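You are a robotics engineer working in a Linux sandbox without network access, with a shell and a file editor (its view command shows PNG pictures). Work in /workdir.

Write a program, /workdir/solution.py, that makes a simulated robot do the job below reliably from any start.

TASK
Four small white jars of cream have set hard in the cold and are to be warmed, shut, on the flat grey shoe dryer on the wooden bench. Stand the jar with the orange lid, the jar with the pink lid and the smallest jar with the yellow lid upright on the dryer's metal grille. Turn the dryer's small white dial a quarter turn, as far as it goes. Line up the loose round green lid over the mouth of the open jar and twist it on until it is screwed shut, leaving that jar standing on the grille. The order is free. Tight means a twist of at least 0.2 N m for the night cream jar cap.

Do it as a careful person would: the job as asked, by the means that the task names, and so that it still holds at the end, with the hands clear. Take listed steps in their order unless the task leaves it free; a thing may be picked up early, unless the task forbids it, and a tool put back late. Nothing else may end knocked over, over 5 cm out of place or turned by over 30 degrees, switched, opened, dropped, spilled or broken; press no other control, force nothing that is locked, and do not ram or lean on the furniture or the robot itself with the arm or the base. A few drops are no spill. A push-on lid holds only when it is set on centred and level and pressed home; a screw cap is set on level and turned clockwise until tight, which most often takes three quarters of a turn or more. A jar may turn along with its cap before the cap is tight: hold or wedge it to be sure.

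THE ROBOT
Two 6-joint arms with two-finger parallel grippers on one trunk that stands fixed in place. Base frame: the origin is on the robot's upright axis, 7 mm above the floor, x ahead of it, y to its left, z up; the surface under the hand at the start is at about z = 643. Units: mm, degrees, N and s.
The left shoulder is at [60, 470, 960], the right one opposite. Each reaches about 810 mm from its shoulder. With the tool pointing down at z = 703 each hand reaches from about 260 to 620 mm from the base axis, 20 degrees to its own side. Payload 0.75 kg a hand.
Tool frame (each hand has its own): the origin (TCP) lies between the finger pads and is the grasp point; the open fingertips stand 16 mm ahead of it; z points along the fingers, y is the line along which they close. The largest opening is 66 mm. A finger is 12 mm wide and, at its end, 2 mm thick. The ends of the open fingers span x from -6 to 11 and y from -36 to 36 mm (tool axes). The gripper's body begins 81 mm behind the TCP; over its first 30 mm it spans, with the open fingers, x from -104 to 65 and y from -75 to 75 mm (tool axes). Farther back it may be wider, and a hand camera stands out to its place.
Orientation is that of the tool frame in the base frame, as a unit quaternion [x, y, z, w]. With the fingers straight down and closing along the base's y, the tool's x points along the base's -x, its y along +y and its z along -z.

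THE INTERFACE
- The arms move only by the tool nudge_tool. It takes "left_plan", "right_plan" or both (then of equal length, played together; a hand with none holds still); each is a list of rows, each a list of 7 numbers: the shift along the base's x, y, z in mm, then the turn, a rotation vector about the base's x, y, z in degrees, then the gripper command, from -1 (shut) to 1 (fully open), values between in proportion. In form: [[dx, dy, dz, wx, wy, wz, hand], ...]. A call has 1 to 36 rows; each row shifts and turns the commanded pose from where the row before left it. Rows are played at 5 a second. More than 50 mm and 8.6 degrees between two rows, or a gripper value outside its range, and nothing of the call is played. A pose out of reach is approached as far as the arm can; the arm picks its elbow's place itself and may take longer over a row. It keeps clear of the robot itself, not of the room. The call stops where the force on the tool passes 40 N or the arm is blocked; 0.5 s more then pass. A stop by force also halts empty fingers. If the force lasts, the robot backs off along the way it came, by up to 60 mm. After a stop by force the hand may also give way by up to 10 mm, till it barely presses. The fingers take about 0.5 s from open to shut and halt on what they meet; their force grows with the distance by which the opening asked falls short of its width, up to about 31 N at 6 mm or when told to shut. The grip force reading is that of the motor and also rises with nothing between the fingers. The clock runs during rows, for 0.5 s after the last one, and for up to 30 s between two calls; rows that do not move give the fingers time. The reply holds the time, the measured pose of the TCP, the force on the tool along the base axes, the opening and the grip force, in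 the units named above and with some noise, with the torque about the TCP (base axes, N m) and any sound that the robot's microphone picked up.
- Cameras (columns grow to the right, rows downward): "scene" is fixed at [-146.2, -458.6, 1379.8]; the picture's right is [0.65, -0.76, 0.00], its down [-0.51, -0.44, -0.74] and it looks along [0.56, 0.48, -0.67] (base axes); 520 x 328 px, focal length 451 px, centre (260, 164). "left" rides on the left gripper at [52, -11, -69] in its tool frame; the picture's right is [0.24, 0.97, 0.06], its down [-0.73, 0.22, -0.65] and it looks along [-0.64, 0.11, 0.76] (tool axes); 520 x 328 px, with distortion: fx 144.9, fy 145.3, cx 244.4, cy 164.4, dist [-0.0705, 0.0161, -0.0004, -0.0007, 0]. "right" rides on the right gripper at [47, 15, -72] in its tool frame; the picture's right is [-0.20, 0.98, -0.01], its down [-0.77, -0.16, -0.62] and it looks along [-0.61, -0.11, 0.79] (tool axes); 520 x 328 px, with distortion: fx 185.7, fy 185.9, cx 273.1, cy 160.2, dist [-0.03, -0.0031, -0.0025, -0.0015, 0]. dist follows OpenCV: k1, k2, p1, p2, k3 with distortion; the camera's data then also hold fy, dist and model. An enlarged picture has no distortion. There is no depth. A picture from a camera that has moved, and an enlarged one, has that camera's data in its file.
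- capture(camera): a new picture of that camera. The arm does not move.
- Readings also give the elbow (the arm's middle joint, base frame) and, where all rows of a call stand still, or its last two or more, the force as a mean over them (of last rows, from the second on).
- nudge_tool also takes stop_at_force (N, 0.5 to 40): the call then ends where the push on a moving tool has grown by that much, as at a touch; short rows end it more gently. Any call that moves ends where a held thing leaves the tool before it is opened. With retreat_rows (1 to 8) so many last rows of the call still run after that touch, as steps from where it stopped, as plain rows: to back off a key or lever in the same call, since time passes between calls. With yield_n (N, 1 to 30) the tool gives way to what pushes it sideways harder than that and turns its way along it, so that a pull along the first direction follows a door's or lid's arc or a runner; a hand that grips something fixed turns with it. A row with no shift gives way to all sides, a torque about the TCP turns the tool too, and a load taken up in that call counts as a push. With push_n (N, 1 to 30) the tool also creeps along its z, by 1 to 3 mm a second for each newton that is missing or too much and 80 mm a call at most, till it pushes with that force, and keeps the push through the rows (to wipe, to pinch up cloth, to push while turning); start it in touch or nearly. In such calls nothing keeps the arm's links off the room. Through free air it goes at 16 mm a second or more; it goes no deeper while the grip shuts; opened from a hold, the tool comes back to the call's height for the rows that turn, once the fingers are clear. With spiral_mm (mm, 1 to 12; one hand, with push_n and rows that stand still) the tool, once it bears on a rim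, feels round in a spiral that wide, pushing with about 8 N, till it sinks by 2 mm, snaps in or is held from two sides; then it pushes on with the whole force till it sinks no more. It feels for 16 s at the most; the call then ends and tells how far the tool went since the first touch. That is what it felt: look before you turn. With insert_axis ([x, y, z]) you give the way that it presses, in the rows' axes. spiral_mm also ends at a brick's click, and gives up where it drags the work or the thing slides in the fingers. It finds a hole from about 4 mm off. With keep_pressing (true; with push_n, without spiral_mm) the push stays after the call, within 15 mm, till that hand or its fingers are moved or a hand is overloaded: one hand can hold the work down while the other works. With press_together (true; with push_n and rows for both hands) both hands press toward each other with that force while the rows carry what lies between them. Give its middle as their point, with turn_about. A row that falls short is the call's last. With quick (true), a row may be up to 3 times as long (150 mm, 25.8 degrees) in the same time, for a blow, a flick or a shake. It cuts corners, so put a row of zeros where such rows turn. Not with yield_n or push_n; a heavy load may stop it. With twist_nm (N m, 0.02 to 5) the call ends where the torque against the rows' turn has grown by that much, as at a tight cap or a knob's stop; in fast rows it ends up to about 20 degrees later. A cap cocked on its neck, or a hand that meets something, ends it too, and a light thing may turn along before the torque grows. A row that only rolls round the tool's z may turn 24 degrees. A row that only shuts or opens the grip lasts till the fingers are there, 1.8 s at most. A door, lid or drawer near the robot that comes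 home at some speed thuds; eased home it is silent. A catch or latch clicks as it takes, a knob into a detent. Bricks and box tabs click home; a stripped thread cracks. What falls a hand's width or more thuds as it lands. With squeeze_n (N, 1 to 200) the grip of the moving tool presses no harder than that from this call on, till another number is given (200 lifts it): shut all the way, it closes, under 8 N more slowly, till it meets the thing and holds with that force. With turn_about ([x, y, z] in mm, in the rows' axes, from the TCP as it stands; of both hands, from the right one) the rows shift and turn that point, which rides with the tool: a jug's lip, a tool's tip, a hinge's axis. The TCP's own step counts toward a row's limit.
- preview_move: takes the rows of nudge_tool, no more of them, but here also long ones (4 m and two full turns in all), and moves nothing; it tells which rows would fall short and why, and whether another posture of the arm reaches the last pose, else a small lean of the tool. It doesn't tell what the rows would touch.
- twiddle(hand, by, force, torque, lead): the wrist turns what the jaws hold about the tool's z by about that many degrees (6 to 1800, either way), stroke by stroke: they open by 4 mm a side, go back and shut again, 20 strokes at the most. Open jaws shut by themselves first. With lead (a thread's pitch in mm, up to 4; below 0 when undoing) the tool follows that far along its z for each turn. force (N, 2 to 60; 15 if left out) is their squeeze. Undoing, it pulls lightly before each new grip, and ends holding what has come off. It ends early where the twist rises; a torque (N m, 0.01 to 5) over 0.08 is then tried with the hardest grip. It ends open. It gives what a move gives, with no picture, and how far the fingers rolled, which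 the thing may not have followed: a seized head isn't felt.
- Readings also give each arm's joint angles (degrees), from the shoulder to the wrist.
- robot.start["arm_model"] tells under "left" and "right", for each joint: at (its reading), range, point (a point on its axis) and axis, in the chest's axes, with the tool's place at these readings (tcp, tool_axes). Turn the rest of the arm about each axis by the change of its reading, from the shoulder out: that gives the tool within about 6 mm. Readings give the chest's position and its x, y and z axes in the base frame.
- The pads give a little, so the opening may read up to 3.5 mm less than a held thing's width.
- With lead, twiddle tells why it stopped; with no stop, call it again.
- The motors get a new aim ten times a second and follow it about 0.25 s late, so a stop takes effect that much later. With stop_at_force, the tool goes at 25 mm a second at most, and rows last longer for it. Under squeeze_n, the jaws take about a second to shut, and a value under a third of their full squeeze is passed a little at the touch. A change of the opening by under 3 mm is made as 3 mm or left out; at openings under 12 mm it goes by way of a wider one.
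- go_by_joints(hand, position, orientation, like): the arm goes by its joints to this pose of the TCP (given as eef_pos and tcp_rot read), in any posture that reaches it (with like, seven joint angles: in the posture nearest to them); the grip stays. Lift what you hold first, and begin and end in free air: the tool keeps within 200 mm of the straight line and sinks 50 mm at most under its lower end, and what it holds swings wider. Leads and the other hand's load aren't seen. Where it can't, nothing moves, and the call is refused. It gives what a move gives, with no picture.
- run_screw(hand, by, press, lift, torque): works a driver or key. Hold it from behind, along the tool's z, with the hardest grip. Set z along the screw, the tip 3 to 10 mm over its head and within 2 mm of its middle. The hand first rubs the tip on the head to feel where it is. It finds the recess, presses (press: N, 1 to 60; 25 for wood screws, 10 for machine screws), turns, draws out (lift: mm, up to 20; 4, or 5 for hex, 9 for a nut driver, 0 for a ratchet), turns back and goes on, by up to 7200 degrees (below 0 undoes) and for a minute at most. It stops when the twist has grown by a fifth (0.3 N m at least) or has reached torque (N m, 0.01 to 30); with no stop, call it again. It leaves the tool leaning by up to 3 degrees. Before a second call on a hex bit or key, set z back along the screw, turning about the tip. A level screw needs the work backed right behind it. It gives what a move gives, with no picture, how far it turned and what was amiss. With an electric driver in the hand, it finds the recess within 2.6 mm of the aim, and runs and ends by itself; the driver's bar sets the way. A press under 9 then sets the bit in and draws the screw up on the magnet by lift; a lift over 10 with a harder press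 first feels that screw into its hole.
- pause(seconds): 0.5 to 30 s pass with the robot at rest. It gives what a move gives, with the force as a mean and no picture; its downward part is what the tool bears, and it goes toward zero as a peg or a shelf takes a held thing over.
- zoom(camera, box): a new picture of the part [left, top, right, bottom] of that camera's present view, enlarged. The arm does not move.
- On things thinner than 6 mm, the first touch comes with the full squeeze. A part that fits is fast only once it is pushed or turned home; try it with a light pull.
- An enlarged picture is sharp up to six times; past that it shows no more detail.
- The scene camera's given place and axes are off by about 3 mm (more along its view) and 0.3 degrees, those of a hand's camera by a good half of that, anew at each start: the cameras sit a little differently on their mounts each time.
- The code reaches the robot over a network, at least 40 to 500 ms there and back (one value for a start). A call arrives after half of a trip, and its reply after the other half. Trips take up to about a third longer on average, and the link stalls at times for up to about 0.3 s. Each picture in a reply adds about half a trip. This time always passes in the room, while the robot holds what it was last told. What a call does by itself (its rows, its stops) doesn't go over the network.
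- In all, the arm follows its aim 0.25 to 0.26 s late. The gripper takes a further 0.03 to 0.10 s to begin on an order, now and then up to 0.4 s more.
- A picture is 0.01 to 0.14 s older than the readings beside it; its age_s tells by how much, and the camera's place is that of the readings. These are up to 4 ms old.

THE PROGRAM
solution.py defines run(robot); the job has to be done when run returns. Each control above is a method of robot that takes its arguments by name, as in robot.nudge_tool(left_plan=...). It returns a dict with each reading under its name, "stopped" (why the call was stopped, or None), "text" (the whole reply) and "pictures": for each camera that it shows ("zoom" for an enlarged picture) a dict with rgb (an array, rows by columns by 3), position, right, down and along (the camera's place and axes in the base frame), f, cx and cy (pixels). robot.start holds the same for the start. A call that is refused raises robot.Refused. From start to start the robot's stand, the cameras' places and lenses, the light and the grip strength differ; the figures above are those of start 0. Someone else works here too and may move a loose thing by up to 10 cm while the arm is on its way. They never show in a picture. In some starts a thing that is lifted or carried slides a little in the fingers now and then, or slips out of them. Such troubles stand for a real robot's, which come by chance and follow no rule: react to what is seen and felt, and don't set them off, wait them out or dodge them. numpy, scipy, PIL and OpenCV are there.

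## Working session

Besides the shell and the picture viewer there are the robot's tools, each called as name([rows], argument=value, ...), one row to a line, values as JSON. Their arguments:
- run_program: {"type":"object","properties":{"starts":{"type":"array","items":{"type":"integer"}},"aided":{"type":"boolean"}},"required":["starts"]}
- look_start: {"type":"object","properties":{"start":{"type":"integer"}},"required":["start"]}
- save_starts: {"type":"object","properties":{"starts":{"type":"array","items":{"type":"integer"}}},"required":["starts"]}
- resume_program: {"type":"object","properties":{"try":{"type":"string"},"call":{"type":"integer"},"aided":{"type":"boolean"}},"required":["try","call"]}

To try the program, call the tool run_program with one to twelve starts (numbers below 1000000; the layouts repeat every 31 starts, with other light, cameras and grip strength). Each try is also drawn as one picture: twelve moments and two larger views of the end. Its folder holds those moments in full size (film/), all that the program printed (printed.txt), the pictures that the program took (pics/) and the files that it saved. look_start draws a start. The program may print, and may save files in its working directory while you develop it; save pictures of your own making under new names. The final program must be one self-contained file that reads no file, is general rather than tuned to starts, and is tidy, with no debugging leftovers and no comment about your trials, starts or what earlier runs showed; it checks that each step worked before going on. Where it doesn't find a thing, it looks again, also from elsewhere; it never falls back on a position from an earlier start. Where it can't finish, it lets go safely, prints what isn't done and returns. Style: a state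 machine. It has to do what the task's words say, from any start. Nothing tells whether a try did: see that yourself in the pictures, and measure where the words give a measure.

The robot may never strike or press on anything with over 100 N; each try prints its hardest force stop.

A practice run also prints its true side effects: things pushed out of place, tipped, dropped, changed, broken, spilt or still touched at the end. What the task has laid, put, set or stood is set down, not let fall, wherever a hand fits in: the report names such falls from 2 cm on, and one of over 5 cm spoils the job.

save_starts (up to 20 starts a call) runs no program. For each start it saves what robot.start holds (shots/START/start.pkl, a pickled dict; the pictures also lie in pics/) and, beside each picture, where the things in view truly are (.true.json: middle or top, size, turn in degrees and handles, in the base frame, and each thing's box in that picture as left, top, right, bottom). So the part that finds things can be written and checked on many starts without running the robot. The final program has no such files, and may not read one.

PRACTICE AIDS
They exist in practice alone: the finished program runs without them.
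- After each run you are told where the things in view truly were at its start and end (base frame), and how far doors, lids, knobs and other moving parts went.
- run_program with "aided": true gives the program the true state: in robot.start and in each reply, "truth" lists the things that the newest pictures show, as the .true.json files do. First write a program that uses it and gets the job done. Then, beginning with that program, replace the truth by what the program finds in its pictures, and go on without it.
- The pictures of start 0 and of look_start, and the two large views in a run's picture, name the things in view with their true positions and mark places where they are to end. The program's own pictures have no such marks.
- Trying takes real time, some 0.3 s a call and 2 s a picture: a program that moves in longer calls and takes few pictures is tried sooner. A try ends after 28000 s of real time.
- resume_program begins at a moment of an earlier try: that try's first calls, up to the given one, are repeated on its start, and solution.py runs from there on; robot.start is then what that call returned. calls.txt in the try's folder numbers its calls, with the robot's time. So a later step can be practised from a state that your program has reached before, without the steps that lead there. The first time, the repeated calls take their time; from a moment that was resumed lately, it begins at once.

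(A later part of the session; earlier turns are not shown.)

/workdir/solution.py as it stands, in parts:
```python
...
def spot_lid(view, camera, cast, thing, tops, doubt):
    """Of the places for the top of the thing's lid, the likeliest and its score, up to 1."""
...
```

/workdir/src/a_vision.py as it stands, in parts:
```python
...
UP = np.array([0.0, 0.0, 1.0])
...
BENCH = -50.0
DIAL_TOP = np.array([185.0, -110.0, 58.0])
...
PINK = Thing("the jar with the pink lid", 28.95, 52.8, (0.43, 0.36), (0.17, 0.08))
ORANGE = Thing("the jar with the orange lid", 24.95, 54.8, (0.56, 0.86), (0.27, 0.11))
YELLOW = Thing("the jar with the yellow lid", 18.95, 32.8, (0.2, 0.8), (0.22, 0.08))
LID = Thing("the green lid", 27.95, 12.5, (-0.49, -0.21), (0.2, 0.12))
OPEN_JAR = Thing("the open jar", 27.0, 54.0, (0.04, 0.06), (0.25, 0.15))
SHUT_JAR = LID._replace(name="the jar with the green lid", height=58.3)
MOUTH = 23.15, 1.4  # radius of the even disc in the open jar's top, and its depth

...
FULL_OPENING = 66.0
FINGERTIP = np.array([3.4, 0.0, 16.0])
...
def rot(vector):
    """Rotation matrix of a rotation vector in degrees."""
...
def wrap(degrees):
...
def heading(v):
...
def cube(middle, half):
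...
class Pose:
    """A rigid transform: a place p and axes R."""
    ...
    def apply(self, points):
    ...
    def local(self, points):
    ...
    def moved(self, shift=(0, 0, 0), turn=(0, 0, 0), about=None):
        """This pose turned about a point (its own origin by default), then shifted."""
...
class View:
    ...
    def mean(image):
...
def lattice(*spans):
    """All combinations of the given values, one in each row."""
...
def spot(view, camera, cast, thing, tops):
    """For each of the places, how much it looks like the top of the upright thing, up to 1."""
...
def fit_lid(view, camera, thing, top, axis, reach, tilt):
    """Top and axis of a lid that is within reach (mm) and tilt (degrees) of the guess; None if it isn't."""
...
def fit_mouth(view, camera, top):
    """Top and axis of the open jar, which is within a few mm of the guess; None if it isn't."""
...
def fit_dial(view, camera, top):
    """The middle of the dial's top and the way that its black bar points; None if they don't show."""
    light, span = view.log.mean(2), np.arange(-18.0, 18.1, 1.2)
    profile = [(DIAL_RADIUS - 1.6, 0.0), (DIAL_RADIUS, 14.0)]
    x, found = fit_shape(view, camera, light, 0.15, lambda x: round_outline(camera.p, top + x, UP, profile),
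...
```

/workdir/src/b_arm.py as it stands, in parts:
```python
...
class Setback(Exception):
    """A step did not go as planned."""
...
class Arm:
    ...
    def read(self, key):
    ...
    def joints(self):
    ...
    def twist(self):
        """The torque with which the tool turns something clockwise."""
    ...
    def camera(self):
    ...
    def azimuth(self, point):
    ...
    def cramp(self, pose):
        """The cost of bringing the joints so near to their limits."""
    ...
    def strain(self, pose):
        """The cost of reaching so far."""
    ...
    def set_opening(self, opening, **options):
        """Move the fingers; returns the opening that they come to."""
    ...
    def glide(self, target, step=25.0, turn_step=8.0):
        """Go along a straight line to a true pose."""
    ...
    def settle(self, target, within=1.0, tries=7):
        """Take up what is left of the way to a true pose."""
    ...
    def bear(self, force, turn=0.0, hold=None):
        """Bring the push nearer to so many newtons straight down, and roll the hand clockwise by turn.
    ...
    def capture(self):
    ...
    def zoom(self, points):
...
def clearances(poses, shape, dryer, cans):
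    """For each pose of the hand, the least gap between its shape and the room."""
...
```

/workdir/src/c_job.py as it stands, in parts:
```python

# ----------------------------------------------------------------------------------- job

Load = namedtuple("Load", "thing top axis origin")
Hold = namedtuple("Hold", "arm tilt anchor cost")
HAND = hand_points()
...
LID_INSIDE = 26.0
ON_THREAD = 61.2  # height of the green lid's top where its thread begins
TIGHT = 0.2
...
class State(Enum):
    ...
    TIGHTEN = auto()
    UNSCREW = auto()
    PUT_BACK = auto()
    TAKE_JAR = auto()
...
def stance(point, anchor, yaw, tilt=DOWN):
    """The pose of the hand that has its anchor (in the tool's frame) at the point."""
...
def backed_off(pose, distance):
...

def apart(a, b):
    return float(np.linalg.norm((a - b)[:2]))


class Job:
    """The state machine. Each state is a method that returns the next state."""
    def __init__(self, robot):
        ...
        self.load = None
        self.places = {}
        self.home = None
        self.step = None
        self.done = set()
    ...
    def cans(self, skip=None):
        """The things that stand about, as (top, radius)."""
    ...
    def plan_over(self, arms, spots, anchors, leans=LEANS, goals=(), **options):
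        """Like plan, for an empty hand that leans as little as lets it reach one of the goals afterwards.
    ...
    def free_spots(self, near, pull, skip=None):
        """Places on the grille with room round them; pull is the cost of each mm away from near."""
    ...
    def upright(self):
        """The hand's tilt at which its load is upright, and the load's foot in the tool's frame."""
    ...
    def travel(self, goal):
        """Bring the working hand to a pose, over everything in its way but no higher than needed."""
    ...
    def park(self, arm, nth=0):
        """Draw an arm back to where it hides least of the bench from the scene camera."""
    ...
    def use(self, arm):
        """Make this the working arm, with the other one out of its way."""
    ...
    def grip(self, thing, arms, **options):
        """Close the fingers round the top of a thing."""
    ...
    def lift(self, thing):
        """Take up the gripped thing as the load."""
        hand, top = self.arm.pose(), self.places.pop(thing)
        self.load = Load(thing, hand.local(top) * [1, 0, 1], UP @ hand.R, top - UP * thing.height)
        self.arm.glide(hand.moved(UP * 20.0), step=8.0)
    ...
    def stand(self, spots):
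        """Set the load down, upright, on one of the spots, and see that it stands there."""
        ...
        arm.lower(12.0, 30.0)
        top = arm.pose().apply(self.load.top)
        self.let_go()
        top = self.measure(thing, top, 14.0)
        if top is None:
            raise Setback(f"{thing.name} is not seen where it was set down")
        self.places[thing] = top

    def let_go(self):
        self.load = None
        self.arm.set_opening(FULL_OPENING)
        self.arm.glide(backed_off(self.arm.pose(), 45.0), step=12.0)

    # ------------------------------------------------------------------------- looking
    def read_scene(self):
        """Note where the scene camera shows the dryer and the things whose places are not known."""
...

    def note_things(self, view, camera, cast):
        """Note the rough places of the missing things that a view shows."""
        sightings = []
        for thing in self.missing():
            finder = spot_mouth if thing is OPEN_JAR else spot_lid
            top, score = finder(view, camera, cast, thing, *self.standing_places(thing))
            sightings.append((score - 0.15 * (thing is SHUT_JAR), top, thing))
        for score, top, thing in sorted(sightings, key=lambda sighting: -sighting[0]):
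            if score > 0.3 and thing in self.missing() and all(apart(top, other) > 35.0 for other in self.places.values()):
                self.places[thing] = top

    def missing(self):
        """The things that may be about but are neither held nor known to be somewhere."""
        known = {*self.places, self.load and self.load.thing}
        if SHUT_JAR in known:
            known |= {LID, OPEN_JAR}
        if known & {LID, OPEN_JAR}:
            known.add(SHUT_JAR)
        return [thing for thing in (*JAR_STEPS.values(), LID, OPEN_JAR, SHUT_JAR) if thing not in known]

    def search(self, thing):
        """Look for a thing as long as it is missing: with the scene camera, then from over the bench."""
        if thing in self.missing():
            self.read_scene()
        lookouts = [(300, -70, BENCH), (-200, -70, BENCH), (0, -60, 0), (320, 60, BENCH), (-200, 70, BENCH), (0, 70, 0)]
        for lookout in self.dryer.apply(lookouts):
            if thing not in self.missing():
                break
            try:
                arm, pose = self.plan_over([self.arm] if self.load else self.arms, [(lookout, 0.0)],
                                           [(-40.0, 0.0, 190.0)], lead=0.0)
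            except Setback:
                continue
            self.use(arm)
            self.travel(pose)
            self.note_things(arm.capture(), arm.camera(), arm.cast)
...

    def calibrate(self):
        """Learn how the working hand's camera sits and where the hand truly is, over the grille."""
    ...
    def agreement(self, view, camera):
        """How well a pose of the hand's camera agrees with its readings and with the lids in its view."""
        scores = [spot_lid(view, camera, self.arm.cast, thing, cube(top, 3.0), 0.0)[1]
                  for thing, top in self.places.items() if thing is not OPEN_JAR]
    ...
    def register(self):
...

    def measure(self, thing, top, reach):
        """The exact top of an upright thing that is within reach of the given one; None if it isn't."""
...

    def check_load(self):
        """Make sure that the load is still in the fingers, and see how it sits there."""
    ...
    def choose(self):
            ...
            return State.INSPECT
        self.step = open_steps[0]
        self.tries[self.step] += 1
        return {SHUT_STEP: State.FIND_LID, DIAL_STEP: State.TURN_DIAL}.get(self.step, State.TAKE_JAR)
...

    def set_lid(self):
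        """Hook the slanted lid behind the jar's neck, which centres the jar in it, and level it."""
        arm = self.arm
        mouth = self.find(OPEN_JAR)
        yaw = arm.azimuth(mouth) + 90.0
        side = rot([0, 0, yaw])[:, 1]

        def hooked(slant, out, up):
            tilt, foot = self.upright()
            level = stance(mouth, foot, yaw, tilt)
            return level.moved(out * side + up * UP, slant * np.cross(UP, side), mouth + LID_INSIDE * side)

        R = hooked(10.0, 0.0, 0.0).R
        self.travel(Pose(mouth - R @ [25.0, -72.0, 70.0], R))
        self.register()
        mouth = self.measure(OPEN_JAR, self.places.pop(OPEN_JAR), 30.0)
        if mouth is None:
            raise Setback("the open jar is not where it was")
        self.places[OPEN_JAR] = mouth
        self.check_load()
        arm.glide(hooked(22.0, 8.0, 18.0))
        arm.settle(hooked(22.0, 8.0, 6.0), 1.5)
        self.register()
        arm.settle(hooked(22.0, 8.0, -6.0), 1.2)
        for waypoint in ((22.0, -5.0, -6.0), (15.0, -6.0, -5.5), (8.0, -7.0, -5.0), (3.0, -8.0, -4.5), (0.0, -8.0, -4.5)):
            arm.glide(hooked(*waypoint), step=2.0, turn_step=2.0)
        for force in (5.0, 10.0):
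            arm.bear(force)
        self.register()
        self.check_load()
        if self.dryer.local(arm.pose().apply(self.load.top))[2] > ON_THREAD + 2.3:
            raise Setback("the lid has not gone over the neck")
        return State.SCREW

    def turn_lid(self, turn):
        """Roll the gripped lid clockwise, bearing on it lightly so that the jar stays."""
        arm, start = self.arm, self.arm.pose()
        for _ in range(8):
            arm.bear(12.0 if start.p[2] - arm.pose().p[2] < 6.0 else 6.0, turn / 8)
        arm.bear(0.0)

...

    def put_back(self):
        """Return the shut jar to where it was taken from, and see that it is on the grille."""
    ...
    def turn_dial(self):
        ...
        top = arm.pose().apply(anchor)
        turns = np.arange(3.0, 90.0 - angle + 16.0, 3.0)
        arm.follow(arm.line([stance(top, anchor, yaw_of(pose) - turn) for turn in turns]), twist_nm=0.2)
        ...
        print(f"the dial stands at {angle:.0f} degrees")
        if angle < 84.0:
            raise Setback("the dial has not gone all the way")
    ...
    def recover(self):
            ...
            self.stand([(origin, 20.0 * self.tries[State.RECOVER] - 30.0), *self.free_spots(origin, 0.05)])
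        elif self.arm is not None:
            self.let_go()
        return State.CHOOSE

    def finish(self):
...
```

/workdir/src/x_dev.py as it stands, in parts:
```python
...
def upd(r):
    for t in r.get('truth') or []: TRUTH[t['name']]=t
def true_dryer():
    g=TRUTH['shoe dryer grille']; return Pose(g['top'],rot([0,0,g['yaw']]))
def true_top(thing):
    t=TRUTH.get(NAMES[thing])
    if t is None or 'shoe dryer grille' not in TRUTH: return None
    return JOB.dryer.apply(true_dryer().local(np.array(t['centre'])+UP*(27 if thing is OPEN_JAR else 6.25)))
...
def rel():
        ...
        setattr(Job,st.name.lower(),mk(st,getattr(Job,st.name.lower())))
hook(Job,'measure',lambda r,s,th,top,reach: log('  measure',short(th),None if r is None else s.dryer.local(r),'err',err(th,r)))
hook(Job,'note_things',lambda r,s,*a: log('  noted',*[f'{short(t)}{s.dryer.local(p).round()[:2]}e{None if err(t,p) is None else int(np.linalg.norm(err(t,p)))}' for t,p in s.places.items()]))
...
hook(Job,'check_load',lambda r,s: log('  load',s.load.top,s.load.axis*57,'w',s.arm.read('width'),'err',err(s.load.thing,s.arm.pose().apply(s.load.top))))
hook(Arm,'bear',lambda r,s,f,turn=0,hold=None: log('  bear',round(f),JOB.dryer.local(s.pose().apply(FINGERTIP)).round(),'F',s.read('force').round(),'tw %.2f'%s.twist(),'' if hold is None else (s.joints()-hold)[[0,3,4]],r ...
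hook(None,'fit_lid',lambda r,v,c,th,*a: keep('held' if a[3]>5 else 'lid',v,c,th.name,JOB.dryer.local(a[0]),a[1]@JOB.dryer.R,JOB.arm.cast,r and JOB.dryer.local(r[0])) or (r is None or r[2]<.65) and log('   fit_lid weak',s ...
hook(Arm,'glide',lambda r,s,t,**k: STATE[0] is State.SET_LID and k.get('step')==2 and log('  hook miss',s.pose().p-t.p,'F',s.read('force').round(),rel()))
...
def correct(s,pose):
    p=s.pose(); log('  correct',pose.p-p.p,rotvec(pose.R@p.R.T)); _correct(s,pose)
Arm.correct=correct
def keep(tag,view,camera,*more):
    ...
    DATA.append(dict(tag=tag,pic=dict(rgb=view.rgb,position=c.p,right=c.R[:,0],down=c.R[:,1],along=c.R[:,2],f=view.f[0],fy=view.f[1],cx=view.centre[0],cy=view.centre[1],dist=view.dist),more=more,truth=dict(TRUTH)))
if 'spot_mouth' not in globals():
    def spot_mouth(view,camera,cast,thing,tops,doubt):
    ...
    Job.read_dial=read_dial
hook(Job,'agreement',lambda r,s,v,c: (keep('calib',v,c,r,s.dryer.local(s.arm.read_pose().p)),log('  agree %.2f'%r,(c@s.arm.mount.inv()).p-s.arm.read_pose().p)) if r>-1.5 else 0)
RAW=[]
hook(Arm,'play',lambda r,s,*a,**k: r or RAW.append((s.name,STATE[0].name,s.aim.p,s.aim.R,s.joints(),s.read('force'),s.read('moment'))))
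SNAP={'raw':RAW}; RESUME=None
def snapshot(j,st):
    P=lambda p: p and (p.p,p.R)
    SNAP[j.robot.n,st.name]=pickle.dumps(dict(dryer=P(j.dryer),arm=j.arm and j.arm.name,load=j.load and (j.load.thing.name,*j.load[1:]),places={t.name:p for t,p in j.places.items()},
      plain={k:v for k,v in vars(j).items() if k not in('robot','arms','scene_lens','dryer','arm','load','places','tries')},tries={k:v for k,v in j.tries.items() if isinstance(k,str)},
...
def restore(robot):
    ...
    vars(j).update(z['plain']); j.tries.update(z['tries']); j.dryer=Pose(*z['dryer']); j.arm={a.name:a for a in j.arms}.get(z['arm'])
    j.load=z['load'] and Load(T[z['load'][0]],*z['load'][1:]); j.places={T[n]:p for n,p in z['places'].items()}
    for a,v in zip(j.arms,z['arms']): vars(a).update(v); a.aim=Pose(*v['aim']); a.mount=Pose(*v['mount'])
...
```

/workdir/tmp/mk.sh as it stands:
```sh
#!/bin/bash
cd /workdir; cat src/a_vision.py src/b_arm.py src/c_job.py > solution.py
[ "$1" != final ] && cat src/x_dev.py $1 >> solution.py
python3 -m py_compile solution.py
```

```bash
cd /workdir && sed -i 's/profile = \[(DIAL_RADIUS - 1.6, 0.0), (DIAL_RADIUS, 14.0)\]/profile = [(DIAL_RADIUS - 1.7, 0.0), (DIAL_RADIUS + 0.1, 15.5)]/' src/a_vision.py && python3 tmp/t7.py | grep -o "  dial.*" | cut -c1-40 | head -4
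cat > tmp/e2.py <<'E'
from ed import F
with F('c_job.py') as f:
    f.rep('''# ----------------------------------------------------------------------------------- job

''','''# --------------------------------------------------------------------------- whereabouts

Sighting = namedtuple("Sighting", "thing top score")
LEAST_SCORE = 0.25
MEASURED = 10.0


def apart(a, b):
    return np.linalg.norm((a - b)[..., :2], axis=-1)


def overlap(a, b):
    """Whether two things are the same, or one is a part of the other."""
    return a is b or {a, b} in ({SHUT_JAR, LID}, {SHUT_JAR, OPEN_JAR})


def best_set(sightings):
    """The sightings that score most together, no two of them of one thing or at one place."""
    if not sightings:
        return []
    first, *rest = sightings
    others = [s for s in rest if not overlap(s.thing, first.thing) and apart(s.top, first.top) > 35.0]
    return max([first, *best_set(others)], best_set(rest), key=lambda chosen: sum(s.score - LEAST_SCORE for s in chosen))


class Places(dict):
    """For each thing that stands about, where its top most likely is."""

    def __init__(self):
        super().__init__()
        self.sightings, self.mistakes = [], []

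    def revise(self, outdated, new=()):
        self.sightings = [s for s in self.sightings if not outdated(s)] + list(new)
        self.clear()
        self.update({s.thing: s.top for s in best_set(self.sightings)})

    def accounts_for(self, thing):
        return any(overlap(thing, other) for other in self)

    def is_sure(self, thing):
        return any(overlap(thing, s.thing) and s.score == MEASURED for s in self.sightings)

    def sight(self, thing, tops, scores):
        """Take in a view's scores for the places of a thing, and keep its three best sightings."""
        for mistake in self.mistakes:
            scores = scores - 0.3 * (mistake.thing is thing) * (apart(tops, mistake.top) < 25.0)
        found = [Sighting(thing, tops[i], scores[i]) for i in np.flatnonzero(scores > LEAST_SCORE)]
        kept = []
        for s in sorted(found + [s for s in self.sightings if s.thing is thing], key=lambda s: -s.score):
            if len(kept) < 3 and all(apart(s.top, better.top) > 35.0 for better in kept):
                kept.append(s)
        self.revise(lambda s: s.thing is thing, kept)

    def fix(self, thing, top):
        """Take in a place that was measured from close by."""
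        self.revise(lambda s: overlap(s.thing, thing) or apart(s.top, top) <= 35.0, [Sighting(thing, top, MEASURED)])

    def take(self, thing):
        """Strike out the thing's place, and return it."""
        top = self[thing]
        self.revise(lambda s: s.thing is thing and apart(s.top, top) <= 35.0)
        return top

    def doubt(self, thing):
        """Strike out a place at which the thing was not found."""
        self.mistakes.append(Sighting(thing, self.take(thing), 0.0))


# ----------------------------------------------------------------------------------- job

''')
    f.rep('''def apart(a, b):
    return float(np.linalg.norm((a - b)[:2]))


''','')
    f.rep("    UNSCREW = auto()\n","    LOOSEN = auto()\n    TAKE_LID_OFF = auto()\n")
    f.rep('''        self.places = {}
        self.home = None
''','''        self.places = Places()
        self.home = None
        self.twists = []
''')
    f.rep("self.places.pop(thing)\n        self.load = Load","self.places.take(thing)\n        self.load = Load")
    f.rep('''        top = arm.pose().apply(self.load.top)
        self.let_go()
        top = self.measure(thing, top, 14.0)
        if top is None:
            raise Setback(f"{thing.name} is not seen where it was set down")
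        self.places[thing] = top
''','''        self.places.fix(thing, arm.pose().apply(self.load.top))
        self.let_go()
        if not self.measure(thing, 14.0):
            raise Setback(f"{thing.name} is not seen where it was set down")
''')
    f.between("    def note_things(","    def calibrate(",'''    def note_things(self, view, camera, cast):
        """Note where a view seems to show the things that are neither held nor measured."""
        for thing in THINGS:
            if not self.places.is_sure(thing) and not (self.load and overlap(thing, self.load.thing)):
                tops, doubt = self.standing_places(thing)
                self.places.sight(thing, tops, spot(view, camera, cast, thing, tops) - doubt)

    def search(self, thing):
        """Look for a thing as long as it is missing: with the scene camera, then from over the bench."""
        if not self.places.accounts_for(thing):
            if self.arm is not None and self.load is None:
                self.park(self.arm)
            self.read_scene()
        lookouts = [(300, -70, BENCH), (-200, -70, BENCH), (0, -60, 0), (320, 60, BENCH), (-200, 70, BENCH), (0, 70, 0)]
        for lookout in self.dryer.apply(lookouts):
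            if self.places.accounts_for(thing):
                break
            try:
                arm, pose = self.plan_over([self.arm] if self.load else self.arms, [(lookout, 0.0)],
                                           [(-40.0, 0.0, 190.0)], lead=0.0)
            except Setback:
                continue
            self.use(arm)
            self.travel(pose)
            self.note_things(arm.capture(), arm.camera(), arm.cast)

    def find(self, thing):
        """The rough place of a thing's top."""
        self.search(thing)
        if thing not in self.places:
            self.places.mistakes.clear()
            raise Setback(f"{thing.name} is not to be seen")
        return self.places[thing]

''')
    f.rep("spot_lid(view, camera, self.arm.cast, thing, cube(top, 3.0), 0.0)[1]","spot(view, camera, self.arm.cast, thing, cube(top, 3.0)).max()")
    f.between("    def measure(","    def check_load(",'''    def measure(self, thing, reach):
        """Measure from close by where an upright thing is. False if it isn't within reach of its place."""
        arm, top, fit = self.arm, self.places[thing], None
        view = arm.zoom(top + lattice(*[[-thing.radius - reach, thing.radius + reach]] * 2, [-20.0, 5.0]))
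        if view:
            tops = top + lattice(*[np.arange(-reach, reach + 0.1, 2.0)] * 2, [0.0])
            scores = spot(view, arm.camera(), arm.cast, thing, tops)
            if scores.max() > 0.2 and thing is OPEN_JAR:
                fit = fit_mouth(view, arm.camera(), tops[scores.argmax()])
            elif scores.max() > 0.2:
                fit = fit_lid(view, arm.camera(), thing, tops[scores.argmax()], UP, 4.5, 2.0)
        if fit and abs(fit[0][2] - top[2]) < 11.0:
            self.places.fix(thing, fit[0])
            return True
        self.places.doubt(thing)
        return False

    def hover(self, thing, arms, depths, **options):
        """Line the open hand up just short of a thing. Returns the pose with the fingertips at one of the depths."""
        spare = UP * max(10.0 - thing.height + depths[0], 0.0)
        anchors = [FINGERTIP - UP * depth for depth in depths]
        for _ in range(5):
            top = self.find(thing)
            try:
                arm, pose = self.plan_over(arms, [(top + spare, 0.0)], anchors, skip=thing, **options)
            except Setback:
                if self.places.is_sure(thing):
                    raise
                self.places.doubt(thing)
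                continue
            self.use(arm)
            pose = pose.moved(-spare)
            depth = FINGERTIP[2] - pose.local(top)[2]
            self.travel(backed_off(pose, 62.0))
            self.register()
            if not self.measure(thing, 30.0):
                arm.glide(backed_off(pose, 110.0))
                self.note_things(arm.capture(), arm.camera(), arm.cast)
                self.read_scene()
            elif apart(self.places[thing], top) < 8.0:
                arm.settle(backed_off(pose.moved(self.places[thing] - top), depth + 12.0), 1.5)
                if self.measure(thing, 8.0):
                    pose = pose.moved(self.places[thing] - top)
                    arm.settle(backed_off(pose, depth + 6.0))
                    return pose
        raise Setback(f"{thing.name} is not where it seemed to be")

    def read_dial(self, top):
        """The middle of the dial's top, and how far it is turned from off."""
        view = self.arm.zoom(cube(top, 32.0))
        fit = view and fit_dial(view, self.arm.camera(), top)
        if not fit:
            raise Setback("the dial is not made out")
        return fit[0], wrap(90.0 - heading(fit[1] @ self.dryer.R))

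''')
    f.rep('''        self.step = open_steps[0]
''','''        self.step = min(open_steps, key=lambda step: self.tries[step] // 2)
''')
    f.between("    def set_lid(","    def put_back(",'''    def set_lid(self):
        """Hook the slanted lid behind the jar's neck, which centres the jar in it, and level it."""
        arm, mouth = self.arm, self.find(OPEN_JAR)
        yaw = arm.azimuth(mouth) + 90.0

        def hooked(way, slant, out, up):
            tilt, foot = self.upright()
            side = way * rot([0, 0, yaw])[:, 1]
            level = stance(mouth, foot, yaw, tilt)
            return level.moved(out * side + up * UP, slant * np.cross(UP, side), mouth + LID_INSIDE * side)

        def lookout(way):
            R = hooked(way, 10.0, 0.0, 0.0).R
            return Pose(mouth - R @ [22.0, -way * 66.0, 85.0], R)

        way = min((1.0, -1.0), key=lambda way: sum(arm.cramp(pose) + arm.strain(pose) - way
                                                   for pose in (lookout(way), hooked(way, 22.0, 8.0, 0.0))))
        self.travel(lookout(way))
        self.register()
        if not self.measure(OPEN_JAR, 30.0):
            raise Setback("the open jar is not where it was")
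        mouth = self.places[OPEN_JAR]
        self.check_load()
        arm.glide(hooked(way, 22.0, 8.0, 18.0))
        arm.settle(hooked(way, 22.0, 8.0, 6.0), 1.5)
        self.register()
        arm.settle(hooked(way, 22.0, 8.0, -6.0), 1.2)
        for waypoint in ((22.0, -5.0, -6.5), (15.0, -6.0, -7.0), (8.0, -7.0, -7.5), (3.0, -7.0, -8.0), (0.0, -6.0, -8.0)):
            arm.glide(hooked(way, *waypoint), step=2.0, turn_step=2.0)
        for force in (6.0, 10.0):
            arm.bear(force)
        self.register()
        self.check_load()
        if self.dryer.local(arm.pose().apply(self.load.top))[2] < ON_THREAD + 2.3:
            return State.SCREW
        self.tries[State.SET_LID] += 1
        if self.tries[State.SET_LID] % 4 == 3:
            raise Setback("the lid does not go over the neck")
        return State.SET_LID

    def turn_lid(self, turn):
        """Roll the gripped lid clockwise, bearing on it lightly so that the jar stays."""
        arm, start = self.arm, self.arm.pose()
        for _ in range(8):
            arm.bear(12.0 if start.p[2] - arm.pose().p[2] < 6.0 else 6.0, turn / 8)
        arm.bear(0.0)

    def screw(self):
        self.places.fix(SHUT_JAR, self.arm.pose().apply(self.load.top))
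        self.load, self.twists = None, []
        self.turn_lid(240.0)
        self.let_go()
        return State.TIGHTEN

    def stroke(self, pose, turn):
        """Hold the jar down with the fingertips on its lid, and turn them step by step. Returns the twists."""
        arm, twists, force = self.arm, [], 30.0 if len(self.twists) < 20 else 33.0
        arm.set_opening(46.0)
        arm.settle(pose.moved(UP * 2.0), 0.6, tries=5)
        try:
            arm.bear(10.0)
            posture, middle = arm.joints(), arm.pose().apply(FINGERTIP)
            for share in (0.65, 0.95):
                arm.bear(share * force, hold=posture)
            while len(twists) < 7 and apart(arm.pose().apply(FINGERTIP), middle) < 7.0:
                arm.bear(force, turn, posture)
                twists.append(arm.twist())
            for force in (0.0, -5.0):
                arm.bear(force)
        except Setback as trouble:
            print(f"a stroke ends early: {trouble}")
        arm.settle(pose.moved(UP * 14.0), 4.0)
        self.let_go(20.0)
        return twists

    def tighten(self):
        """Twist the lid, a stroke at a time, until it takes enough to drag the held-down jar round."""
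        pose = self.hover(SHUT_JAR, self.arms, (0.0,), leans=(0,), roll=40.0)
        if self.lid_height() > ON_THREAD + 2.5:
            return State.TAKE_LID_OFF
        if len(self.twists) >= 10 and np.mean(self.twists[-10:]) >= TIGHT:
            print(f"the lid takes a twist of {np.mean(self.twists[-10:]):.2f} N m")
            return State.PUT_BACK if self.lid_height() < SHUT_JAR.height + 2.2 else State.LOOSEN
        self.tries[State.TIGHTEN] += 1
        if self.tries[State.TIGHTEN] % 10 == 9:
            raise Setback("the lid is not surely tight")
        self.twists += self.stroke(pose, 12.0)[1:]
        return State.TIGHTEN

    def loosen(self):
        """Undo a lid that has bound before it was down, so that it can find its thread."""
        for _ in range(3):
            self.stroke(self.hover(SHUT_JAR, self.arms, (0.0,), leans=(0,), roll=-40.0), -12.0)
        self.twists = []
        return State.TIGHTEN

    def take_lid_off(self):
        """Take a lid that lies askew on the jar off again."""
        self.places.fix(LID, self.places[SHUT_JAR])
        self.grip(LID, [self.arm], leans=(0,), roll=-120.0)
        top = self.places[LID]
        self.turn_lid(-210.0)
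        self.lift(LID)
        self.places.fix(OPEN_JAR, np.r_[top[:2], self.dryer.p[2] + OPEN_JAR.height])
        self.stand(self.free_spots(top, 0.1))
        raise Setback("the lid lay askew on the jar")

''')
    f.rep('''    def let_go(self):
        self.load = None
        self.arm.set_opening(FULL_OPENING)
        self.arm.glide(backed_off(self.arm.pose(), 45.0), step=12.0)
''','''    def let_go(self, distance=45.0):
        self.load = None
        self.arm.set_opening(FULL_OPENING)
        self.arm.glide(backed_off(self.arm.pose(), distance), step=12.0)
''')
    f.rep("90.0 - angle + 16.0","90.0 - angle + 19.0")
    f.rep("if angle < 84.0:","if not 86.0 < angle < 100.0:")
    f.rep('''        elif self.arm is not None:
            self.let_go()
''','''        elif self.arm is not None:
            gap = clearances([self.arm.pose()], HAND, self.dryer, self.cans())[0]
            self.let_go(45.0 if gap < 15.0 else 0.0)
''')
with F('a_vision.py') as f:
    f.rep("MOUTH = 23.15","THINGS = ORANGE, YELLOW, PINK, LID, OPEN_JAR, SHUT_JAR\nMOUTH = 23.15")
with F('x_dev.py') as f:
    f.between("hook(Job,'measure'","\n","hook(Job,'measure',lambda r,s,th,reach: log('  measure',short(th),*((s.dryer.local(s.places[th]),'err',err(th,s.places[th])) if r else ('FAILED true at',true_top(th) is not None and s.dryer.local(true_top(th))))) or r and POSES.append(('thing',s.arm.name,s.arm.joints(),s.arm.pose().local(s.places[th]),true_top(th),s.arm.read('force'))))")
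    f.between("hook(None,'fit_lid'","\n","hook(None,'fit_lid',lambda r,v,c,th,*a: keep('held' if a[3]>5 else 'lid',v,c,th.name,JOB.dryer.local(a[0]),a[1]@JOB.dryer.R,JOB.arm.cast,r and JOB.dryer.local(r[0])) or r is None and log('   fit_lid failed',short(th)))")
    f.between("if 'spot_mouth' not in globals():","hook(Job,'agreement'","""hook(None,'fit_mouth',lambda r,v,c,t: keep('spot',v,c,JOB.arm.cast))
hook(None,'fit_mount',lambda r,v,m,w: r is None and (log('  fit_mount failed'),keep('mount',v,JOB.dryer@m,w)))
hook(Job,'note_things',lambda r,s,v,c,cast: keep('note',v,c,cast))
hook(None,'fit_dial',lambda r,v,c,t: keep('dial',v,c) or log('  dial',r and JOB.dryer.local(r[0])-DIAL_TOP,'true',TRUTH.get('shoe dryer dial',{}).get('now')))
""")
    f.rep("_correct(s,pose)\n","_correct(s,pose); POSES.append(('grille',s.name,s.joints(),pose.p,pose.R,s.read('force')))\n")
    f.rep("RAW=[]\n","RAW=[]; POSES=[]\n")
    f.rep("SNAP={'raw':RAW}","SNAP={'raw':RAW,'poses':POSES}")
    f.rep("places={t.name:p for t,p in j.places.items()}","places=[(s.thing.name,s.top,s.score) for s in j.places.sightings]")
    f.rep("j.places={T[n]:p for n,p in z['places'].items()}","j.places.revise(bool,[Sighting(T[n],p,c) for n,p,c in z['places']])")
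    f.rep("""    for t in r.get('truth') or []: TRUTH[t['name']]=t
""","""    for t in r.get('truth') or []:
        o=TRUTH.get(t['name']); TRUTH[t['name']]=t
        if o and JOB and JOB.dryer and 'centre' in t and 'jar' in t['name'] and not (JOB.load and NAMES[JOB.load.thing][:8]==t['name'][:8]):
            d=np.linalg.norm(np.subtract(t['centre'],o['centre']))
            if d>12 and (t['name'].endswith('cap') or t['name'].startswith('night')): log('  MOVED',t['name'],JOB.dryer.local(o['centre']).round(),'to',JOB.dryer.local(t['centre']).round(),'tilt',t['tilt'],'call',JOB.robot.n)
""")
    f.between("hook(Arm,'bear'","\n","hook(Arm,'bear',lambda r,s,f,turn=0,hold=None: VERBOSE and log('  bear',round(f),JOB.dryer.local(s.pose().apply(FINGERTIP)).round(),'F',s.read('force').round(),'tw %.2f'%s.twist(),'' if hold is None else (s.joints()-hold)[[0,3,4]],rel()))\nVERBOSE=False\nhook(Job,'stroke',lambda r,s,*a: log('  stroke',' '.join('%.2f'%x for x in r),rel()))\nhook(Job,'turn_lid',lambda r,s,*a: log('  turned',rel()))")
E
cd tmp && python3 e2.py && cd .. && bash tmp/mk.sh
```

```text
  dial (([-0.2, -1. ,  0.1]), -0.2)0.0  
  dial (([-0.2, -0.8, -0.8]), -0.5)0.0  
  dial (([ 0.4, -1. ,  1.1]), -0.1)0.0  
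  dial (([-0.1, -0.6, -0.7]), 0.2)0.0  d
```

run_program(starts=[1,3,20,36], aided=true)

```text
start 1: the program ran to its end; ended at 706 s after 520 calls; force stops 2, the hardest at 40 N; side effects: none; picture: runs/027_start1/film.png
truly, at the start (base frame, mm): chest rub jar middle [415.0, -341.0, 668.0], turned -155.0 degrees; shoe dryer grille top [491.0, -31.0, 693.0], turned -83.0 degrees; lip balm jar middle [523.0, -325.0, 657.0], turned -170.0 degrees; face cream jar middle [341.0, 146.0, 667.0], turned -166.0 degrees; shoe dryer dial middle [405.0, -228.0, 742.0], turned to 0.0 degrees (shut 0.0, open 90.0); night cream jar middle [387.0, 37.0, 720.0], turned -173.0 degrees; chest rub jar cap middle [415.0, -341.0, 691.0], turned -155.0 degrees; night cream jar cap middle [408.0, -132.0, 699.0], turned -173.0 degrees; face cream jar cap middle [341.0, 146.0, 689.0], turned -166.0 degrees; lip balm jar cap middle [523.0, -325.0, 669.0], turned -170.0 degrees; shoe dryer middle [496.0, -66.0, 688.0], turned -83.0 degrees; rubber duck middle [591.0, 168.0, 680.0], turned -179.0 degrees; shoe polisher middle [545.0, -598.0, 743.0], turned -83.0 degrees; shoe dryer plug middle [747.0, -282.0, 843.0], turned -83.0 degrees; shoe dryer cord middle [720.0, -269.0, 699.0]
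truly, at the end (base frame, mm): chest rub jar middle [455.0, -93.0, 718.0], turned 177.0 degrees; shoe dryer grille top [492.0, -31.0, 693.0], turned -83.0 degrees; lip balm jar middle [387.0, -40.0, 707.0], turned 65.0 degrees; face cream jar middle [494.0, 70.0, 717.0], turned -108.0 degrees; shoe dryer dial middle [405.0, -228.0, 742.0], turned to 87.8 degrees (shut 0.0, open 90.0); night cream jar middle [397.0, 39.0, 720.0], turned 16.0 degrees; shoe polisher switch middle [457.0, -508.0, 733.0], slid to -0.0 (shut 0.0, open 12.0); shoe polisher middle [545.0, -598.0, 743.0], turned -83.0 degrees; polisher brush middle [554.0, -672.0, 778.0], turned to 0.0 degrees (shut 0.0, open 360.0)
truly, parts that move: shoe dryer dial turns from 0 (shut) to 90 (open) degrees: 0 at the start, 0 to 87.9 on the way, 87.8 at the end; shoe polisher switch slides from 0 (shut) to 12 (open) mm: -0 at the start, -0 to -0 on the way, -0 at the end; polisher brush turns from 0 (shut) to 360 (open) degrees: 0 at the start, 0 to 0 on the way, 0 at the end
a stroke ends early: stopped in row 5 (right hand): the force on the tool passed its limit at 40 N (the readings are from after the stop); the commanded pose is now the measured one
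a stroke ends early: stopped in row 5 (right hand): the force on the tool passed its limit at 40 N (the readings are from after the stop); the commanded pose is now the measured one
the lid takes a twist of 0.30 N m
STAND_JAR: the jar with the yellow lid does not stand on the grille
STAND_JAR: the jar with the yellow lid does not stand on the grille
the dial stands at 87 degrees
STAND_JAR: the jar with the yellow lid does not stand on the grille
STAND_JAR: the jar with the yellow lid does not stand on the grille
STAND_JAR: the jar with the yellow lid does not stand on the grille
Not done: stand the jar with the yellow lid on the grille

start 3: the program ran to its end; ended at 645 s after 602 calls; force stops 0; side effects: none; picture: runs/027_start3/film.png
truly, at the start (base frame, mm): chest rub jar middle [319.0, -387.0, 672.0], turned 173.0 degrees; shoe dryer grille top [424.0, -86.0, 697.0], turned -86.0 degrees; lip balm jar middle [422.0, -393.0, 661.0], turned 167.0 degrees; face cream jar middle [295.0, 100.0, 671.0], turned 170.0 degrees; shoe dryer dial middle [325.0, -278.0, 746.0], turned to 0.0 degrees (shut 0.0, open 90.0); night cream jar middle [324.0, -12.0, 724.0], turned -176.0 degrees; chest rub jar cap middle [319.0, -387.0, 695.0], turned 173.0 degrees; night cream jar cap middle [334.0, -182.0, 703.0], turned -176.0 degrees; face cream jar cap middle [295.0, 100.0, 693.0], turned 170.0 degrees; lip balm jar cap middle [422.0, -393.0, 673.0], turned 167.0 degrees; rubber duck middle [545.0, 109.0, 684.0], turned -136.0 degrees; shoe dryer middle [426.0, -121.0, 692.0], turned -86.0 degrees; shoe polisher switch middle [361.0, -561.0, 737.0], slid to -0.0 (shut 0.0, open 12.0); shoe dryer plug middle [663.0, -352.0, 847.0], turned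 -86.0 degrees; shoe polisher middle [444.0, -656.0, 747.0], turned -86.0 degrees; shoe dryer cord middle [638.0, -338.0, 703.0]
truly, at the end (base frame, mm): chest rub jar middle [319.0, -387.0, 672.0], turned 173.0 degrees; shoe dryer grille top [423.0, -86.0, 697.0], turned -87.0 degrees; lip balm jar middle [422.0, -146.0, 711.0], turned -165.0 degrees; face cream jar middle [412.0, 12.0, 721.0], turned -165.0 degrees; shoe dryer dial middle [325.0, -278.0, 746.0], turned to 90.0 degrees (shut 0.0, open 90.0); night cream jar middle [320.0, -16.0, 724.0], turned 55.0 degrees; chest rub jar cap middle [319.0, -387.0, 695.0], turned 173.0 degrees; lip balm jar cap middle [422.0, -146.0, 723.0], turned -165.0 degrees; night cream jar cap middle [320.0, -16.0, 749.0], turned -115.0 degrees; shoe polisher switch middle [361.0, -561.0, 737.0], slid to -0.0 (shut 0.0, open 12.0); shoe dryer middle [426.0, -121.0, 692.0], turned -87.0 degrees
truly, parts that move: shoe dryer dial turns from 0 (shut) to 90 (open) degrees: 0 at the start, 0 to 90 on the way, 90 at the end; shoe polisher switch slides from 0 (shut) to 12 (open) mm: -0 at the start, -0 to -0 on the way, -0 at the end; polisher brush turns from 0 (shut) to 360 (open) degrees: 0 at the start, 0 to 0 on the way, 0 at the end
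the lid takes a twist of 0.41 N m
TAKE_JAR: the jar with the orange lid is not to be seen
TAKE_JAR: the jar with the orange lid is not to be seen
the dial stands at 90 degrees
TAKE_JAR: the jar with the orange lid is not where it seemed to be
TAKE_JAR: the jar with the orange lid is not to be seen
TAKE_JAR: the jar with the orange lid is not where it seemed to be
Not done: stand the jar with the orange lid on the grille

start 20: the program ran to its end; ended at 380 s after 319 calls; force stops 0; side effects: none; picture: runs/027_start20/film.png
truly, at the start (base frame, mm): chest rub jar middle [445.0, -526.0, 677.0], turned 176.0 degrees; shoe dryer grille top [560.0, -238.0, 701.0], turned -89.0 degrees; face cream jar middle [448.0, -41.0, 676.0], turned -179.0 degrees; shoe dryer dial middle [453.0, -425.0, 751.0], turned to 0.0 degrees (shut 0.0, open 90.0); night cream jar middle [464.0, -160.0, 728.0], turned -179.0 degrees; face cream jar cap middle [448.0, -41.0, 698.0], turned -179.0 degrees; shoe polisher switch middle [477.0, -709.0, 741.0], slid to -0.0 (shut 0.0, open 12.0); night cream jar cap middle [467.0, -330.0, 707.0], turned -179.0 degrees; polisher brush middle [557.0, -882.0, 786.0], turned to -0.0 degrees (shut 0.0, open 360.0); shoe polisher middle [555.0, -808.0, 751.0], turned -89.0 degrees; chest rub jar cap middle [445.0, -526.0, 700.0], turned 176.0 degrees; shoe dryer middle [561.0, -273.0, 696.0], turned -89.0 degrees
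truly, at the end (base frame, mm): chest rub jar middle [537.0, -298.0, 727.0], turned -94.0 degrees; shoe dryer grille top [560.0, -238.0, 701.0], turned -89.0 degrees; lip balm jar middle [535.0, -196.0, 716.0], turned -135.0 degrees; face cream jar middle [457.0, -259.0, 726.0], turned -48.0 degrees; shoe dryer dial middle [453.0, -425.0, 751.0], turned to 90.0 degrees (shut 0.0, open 90.0); night cream jar middle [443.0, -149.0, 728.0], turned 16.0 degrees; face cream jar cap middle [457.0, -259.0, 748.0], turned -48.0 degrees; chest rub jar cap middle [537.0, -298.0, 750.0], turned -94.0 degrees; night cream jar cap middle [443.0, -149.0, 753.0], turned -123.0 degrees; shoe dryer middle [560.0, -273.0, 696.0], turned -89.0 degrees; lip balm jar cap middle [535.0, -196.0, 728.0], turned -135.0 degrees
truly, parts that move: shoe dryer dial turns from 0 (shut) to 90 (open) degrees: 0 at the start, 0 to 90 on the way, 90 at the end; shoe polisher switch slides from 0 (shut) to 12 (open) mm: -0 at the start, -0 to -0 on the way, -0 at the end; polisher brush turns from 0 (shut) to 360 (open) degrees: -0 at the start, -0 to -0 on the way, -0 at the end
the lid takes a twist of 0.20 N m
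the dial stands at 90 degrees

start 36: the program ran to its end; ended at 544 s after 458 calls; force stops 0; side effects: none; picture: runs/027_start36/film.png
truly, at the start (base frame, mm): chest rub jar middle [632.0, 297.0, 684.0], turned -129.0 degrees; shoe dryer grille top [511.0, 604.0, 708.0], turned -47.0 degrees; lip balm jar middle [701.0, 376.0, 673.0], turned -134.0 degrees; face cream jar middle [304.0, 670.0, 683.0], turned -146.0 degrees; shoe dryer dial middle [558.0, 394.0, 757.0], turned to 0.0 degrees (shut 0.0, open 90.0); night cream jar middle [387.0, 597.0, 735.0], turned -137.0 degrees; night cream jar cap middle [504.0, 474.0, 714.0], turned -137.0 degrees; face cream jar cap middle [304.0, 670.0, 705.0], turned -146.0 degrees; shoe dryer middle [535.0, 579.0, 703.0], turned -47.0 degrees; chest rub jar cap middle [632.0, 297.0, 707.0], turned -129.0 degrees
truly, at the end (base frame, mm): chest rub jar middle [567.0, 571.0, 734.0], turned -111.0 degrees; shoe dryer grille top [511.0, 604.0, 708.0], turned -47.0 degrees; lip balm jar middle [701.0, 376.0, 673.0], turned -134.0 degrees; face cream jar middle [451.0, 631.0, 733.0], turned -82.0 degrees; shoe dryer dial middle [558.0, 394.0, 757.0], turned to 90.0 degrees (shut 0.0, open 90.0); night cream jar middle [380.0, 591.0, 735.0], turned 98.0 degrees; night cream jar cap middle [380.0, 591.0, 760.0], turned -63.0 degrees; face cream jar cap middle [451.0, 631.0, 755.0], turned -82.0 degrees; chest rub jar cap middle [567.0, 571.0, 757.0], turned -111.0 degrees; shoe dryer middle [535.0, 579.0, 703.0], turned -47.0 degrees
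truly, parts that move: shoe dryer dial turns from 0 (shut) to 90 (open) degrees: 0 at the start, 0 to 90 on the way, 90 at the end; shoe polisher switch slides from 0 (shut) to 12 (open) mm: -0 at the start, -0 to -0 on the way, -0 at the end; polisher brush turns from 0 (shut) to 360 (open) degrees: 0 at the start, 0 to 0 on the way, 0 at the end
SET_LID: the open jar is not where it was
SET_LID: the open jar is not where it was
TAKE_JAR: the jar with the yellow lid is not where it seemed to be
TAKE_JAR: there is no clear way across
the dial stands at 90 degrees
the lid takes a twist of 0.32 N m
TAKE_JAR: there is no clear way across
TAKE_JAR: there is no clear way across
TAKE_JAR: there is no clear way across
Not done: stand the jar with the yellow lid on the grille
```

```bash
cd /workdir && bash tmp/lg.sh 1 | grep -v "hook miss\|agree" | cut -c1-150 | head -120
```

```text
== SURVEY call 0 t 0 cpu 0
 noted orange[297 -117]e4 yellow[294 -6]e2 pink[-192 -132]e5 green[90 -99]e4 open[-81 -96]e1
== FIND_LID call 13 t 15.3 cpu 1
== BRING_NEAR call 13 t 15.3 cpu 1
 plan right [36 -64 103] lean 8 q [47 42 76 0 55 -0] gap 70.0
 correct [-4.1 -5.6 11.3] [0.6 1.3 -1.6]
 plan right [-84 -93 52] lean 20 q [58 55 65 -1 40 -1] gap 34.0
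 correct [1.4 -1.3 0.9] [0.1 0.2 -0]
 measure open [-79.6 -95.5 54.3] err [0.6 -0.6 0.3]
 measure open [-80.7 -94.9 55.1] err [-0.5 0 1.1]
 shut 53.0 grip 32.8
 load [4 -0 -3] [-19.8 -0 -53.5] w 53.0 err [-0.1 -1 0.9]
 plan right [-3 -103 63] lean 20 q [53 43 89 -2 28 1] gap 44.0
 correct [-0.1 -0.7 -0.5] [-0.3 -0.1 -0.3]
 load [4 -0 -3] [-19.8 -0 -53.5] w 53.0 err [-0.1 -1.8 1.4]
 measure open [-1.8 -104.4 54.7] err [-0.1 -0.8 0.7]
== TAKE_LID call 39 t 49.3 cpu 2
 plan right [87 -97 26] lean 0 q [45 47 84 -2 48 -10] gap 10.0
 correct [-1.8 1.3 -1.3] [0.1 -0.1 0.1]
 measure green [89.3 -95.7 12.5] err [-0.9 -1 0.2]
 measure green [90.1 -96.6 11.1] err [-0 -1.9 -1.1]
 shut 54.8 grip 33.1
 load [3.1 0.1 5.6] [-0 -0.2 -57] w 54.8 err [0.2 -1.8 -2]
== SET_LID call 57 t 69.3 cpu 2
 correct [0.5 -2.6 2.1] [0 -0.3 0.3]
 measure open [0.2 -103.8 55.6] err [1.8 -0.2 1.6]
 load [3.3 0 6.1] [-0 -0.2 -57] w 54.8 err [2.5 -0.4 0.2]
 correct [1.8 0.3 -0.9] [0.3 0.1 -0.5]
 correct [-2.3 1.7 0.2] [-0.2 0.1 0.4]
 load [1.6 -0.9 6.1] [-2.7 -1.7 -56.9] w 54.8 err [-1.6 -1.9 -0.9]
== SCREW call 77 t 93.9 cpu 3
 turned jar [-14 -107] cap [-14 -106 52] t0 rel 115
== TIGHTEN call 88 t 115.8 cpu 3
 plan right [-12 -102 75] lean 0 q [54 53 61 -1 66 -40] gap 59.0
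 correct [0.2 0.4 0.7] [0 0.2 0.3]
 measure greenJ [-13.6 -107.8 58.4] err [0.4 -1.7 0.2]
 measure greenJ [-13.4 -107 59.6] err [0.6 -1 1.3]
 STOP call 109 stopped in row 5 (right hand): the force on the tool passed its limit at 40 N (the readings are from after the stop); the commanded pos
>> a stroke ends early: stopped in row 5 (right hand): the force on the tool passed its limit at 40 N (the readings are from after the stop); the comm
 stroke 0.04 jar [-14 -107] cap [-14 -107 52] t0 rel 138
== TIGHTEN call 113 t 154.2 cpu 4
 plan right [-17 -107 76] lean 0 q [54 53 61 -1 66 -40] gap 60.0
 correct [-0.3 0.2 -0.5] [-0.2 0.1 -0.1]
 measure greenJ [-13.4 -108.1 58.3] err [0.8 -1 0.1]
 measure greenJ [-13.7 -108 59.8] err [0.5 -0.9 1.5]
 STOP call 135 stopped in row 5 (right hand): the force on the tool passed its limit at 40 N (the readings are from after the stop); the commanded pos
>> a stroke ends early: stopped in row 5 (right hand): the force on the tool passed its limit at 40 N (the readings are from after the stop); the comm
 stroke 0.03 jar [-13 -108] cap [-13 -108 52] t0 rel 157
== TIGHTEN call 139 t 188.0 cpu 4
 plan right [-17 -108 76] lean 0 q [55 53 61 -2 65 -40] gap 60.0
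 correct [0 -0.2 0.3] [-0 0 -0.2]
 measure greenJ [-12.4 -109.5 58.1] err [0.9 -1.4 -0.2]
 measure greenJ [-12 -109.7 58.7] err [1.2 -1.5 0.5]
 stroke 0.14 0.34 0.27 0.39 0.31 jar [-16 -111] cap [-16 -111 52] t0 rel 171
== TIGHTEN call 167 t 229.6 cpu 4
 plan right [-15 -110 75] lean 0 q [55 53 62 -2 64 -40] gap 59.0
 correct [-0.8 -0 -0.1] [-0 -0 0.1]
 measure greenJ [-15.3 -112 57.8] err [0.3 -1.1 -0.5]
 measure greenJ [-15.1 -112.4 58.9] err [0.6 -1.5 0.7]
 stroke 0.19 0.25 0.26 0.37 0.29 jar [-19 -115] cap [-19 -115 52] t0 rel 171
== TIGHTEN call 198 t 274.0 cpu 5
 plan right [-18 -112 75] lean 0 q [55 53 62 -2 65 -40] gap 59.0
 correct [0.7 -0 -0.2] [0.1 -0 -0.1]
 measure greenJ [-18.3 -115.3 57.6] err [0.8 -0.8 -0.7]
 measure greenJ [-18.4 -115.2 58.9] err [0.7 -0.7 0.6]
 stroke 0.23 0.22 0.29 jar [-15 -119] cap [-15 -119 52] t0 rel 171
== TIGHTEN call 222 t 309.1 cpu 5
 plan right [-22 -115 75] lean 0 q [55 53 62 -2 65 -40] gap 59.0
 correct [0 -0 -0.4] [0.1 -0.1 0]
 measure greenJ [-13.9 -119.4 57.7] err [0.8 -0.3 -0.5]
 measure greenJ [-13.9 -119.6 57.8] err [0.7 -0.5 -0.4]
>> the lid takes a twist of 0.30 N m
== PUT_BACK call 236 t 323.5 cpu 5
 plan right [-17 -117 56] lean 20 q [55 44 88 -2 28 0] gap 38.0
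 correct [2 -0.9 -0] [-0.2 0.2 -0.6]
 measure greenJ [-13.8 -119.8 58.2] err [0.8 -0.7 -0]
 measure greenJ [-13.3 -119.9 57.6] err [1.3 -0.8 -0.7]
 shut 54.5 grip 33.0
 load [3.1 -0 -2.5] [-19.5 0 -53.6] w 54.5 err [0.1 -0.5 -1]
 plan right [-83 -84 67] lean 20 q [57 55 63 -1 42 -1] gap 49.0
 correct [-0.3 0.4 0.2] [0.1 0.1 0.3]
 load [3.2 0 -2.6] [-19.5 0 -53.6] w 54.5 err [0.8 -0.3 -0.7]
 measure greenJ [-80.5 -86.5 58.5] err [0.5 -0.7 0.3]
== TAKE_JAR call 263 t 355.8 cpu 6
 plan right [294 -115 2] lean 0 q [22 38 114 -2 27 -48] gap 23.0
 measure orange [300.2 -113.7 5.1] err [1.9 0.5 0.8]
 measure orange [299.8 -113.8 5] err [1.5 0.4 0.7]
 shut 48.8 grip 33.0
 load [3.5 -0.2 -3.3] [0 -0.1 -57] w 48.8 err [1.3 1.5 0.1]
== STAND_JAR call 281 t 378.5 cpu 7
 plan right [58 -44 61] lean 0 q [44 54 63 -2 62 0] gap 45.0
 correct [-1 0.8 -0.2] [0.2 -0.3 0]
 load [3.5 -0.3 -3.2] [0 -0.1 -57] w 48.8 err [0.6 -0.2 -0.5]
 measure orange [57.8 -43.8 54.5] err [0.8 0.5 0.3]
== TAKE_JAR call 296 t 398.7 cpu 7
 plan right [291 -4 -20] lean 0 q [19 54 83 -2 43 -49] gap 14.0
 measure yellow [296.2 -4.8 -16.6] err [0.6 0.3 1.2]
 measure yellow [296.7 -5.8 -16.7] err [1.2 -0.7 1.1]
 shut 36.5 grip 33.4
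 load [3.6 -0.3 -3.3] [-0.4 -0.4 -57] w 36.5 err [1.1 0.1 -0.2]
== STAND_JAR call 311 t 417.7 cpu 8
 plan right [-4 -107 39] lean 1 q [54 55 66 -2 59 -50] gap 23.0
 correct [-0.1 0.7 0.1] [-0.2 -0.2 -0.1]
 load [3.8 -0.3 -3.1] [-0.4 -0.4 -57] w 36.5 err [0.6 0.2 -0.1]
 measure yellow [-4.8 -104 26.8] err [-3.9 1.7 -5.5]
>> STAND_JAR: the jar with the yellow lid does not stand on the grille
== RECOVER call 327 t 440.1 cpu 8
== TAKE_JAR call 329 t 443.6 cpu 8
 plan right [-7 -102 24] lean 0 q [53 58 62 -1 60 -1] gap 8.0
 correct [-0.6 -0.8 0.1] [0 0.4 0.1]
 measure yellow [0.8 -105.9 32.6] err [1.7 -0.2 0.3]
 measure yellow [-0.3 -105.6 33.8] err [0.6 0.1 1.6]
 shut 36.5 grip 32.9
 load [2.5 -0 -2.4] [0.4 -0 -57] w 36.5 err [0.8 -0.3 -0.2]
== STAND_JAR call 346 t 463.3 cpu 9
 plan right [-2 -107 40] lean 0 q [54 55 65 -2 60 -50] gap 23.0
 correct [0.1 -0.1 -0.3] [-0.1 -0.3 -0.1]
 load [2.5 -0.2 -2.5] [0.4 -0 -57] w 36.5 err [0.1 -0.2 -0]
 measure yellow [-4.2 -107.2 25.3] err [-4.1 0.6 -7]
>> STAND_JAR: the jar with the yellow lid does not stand on the grille
```

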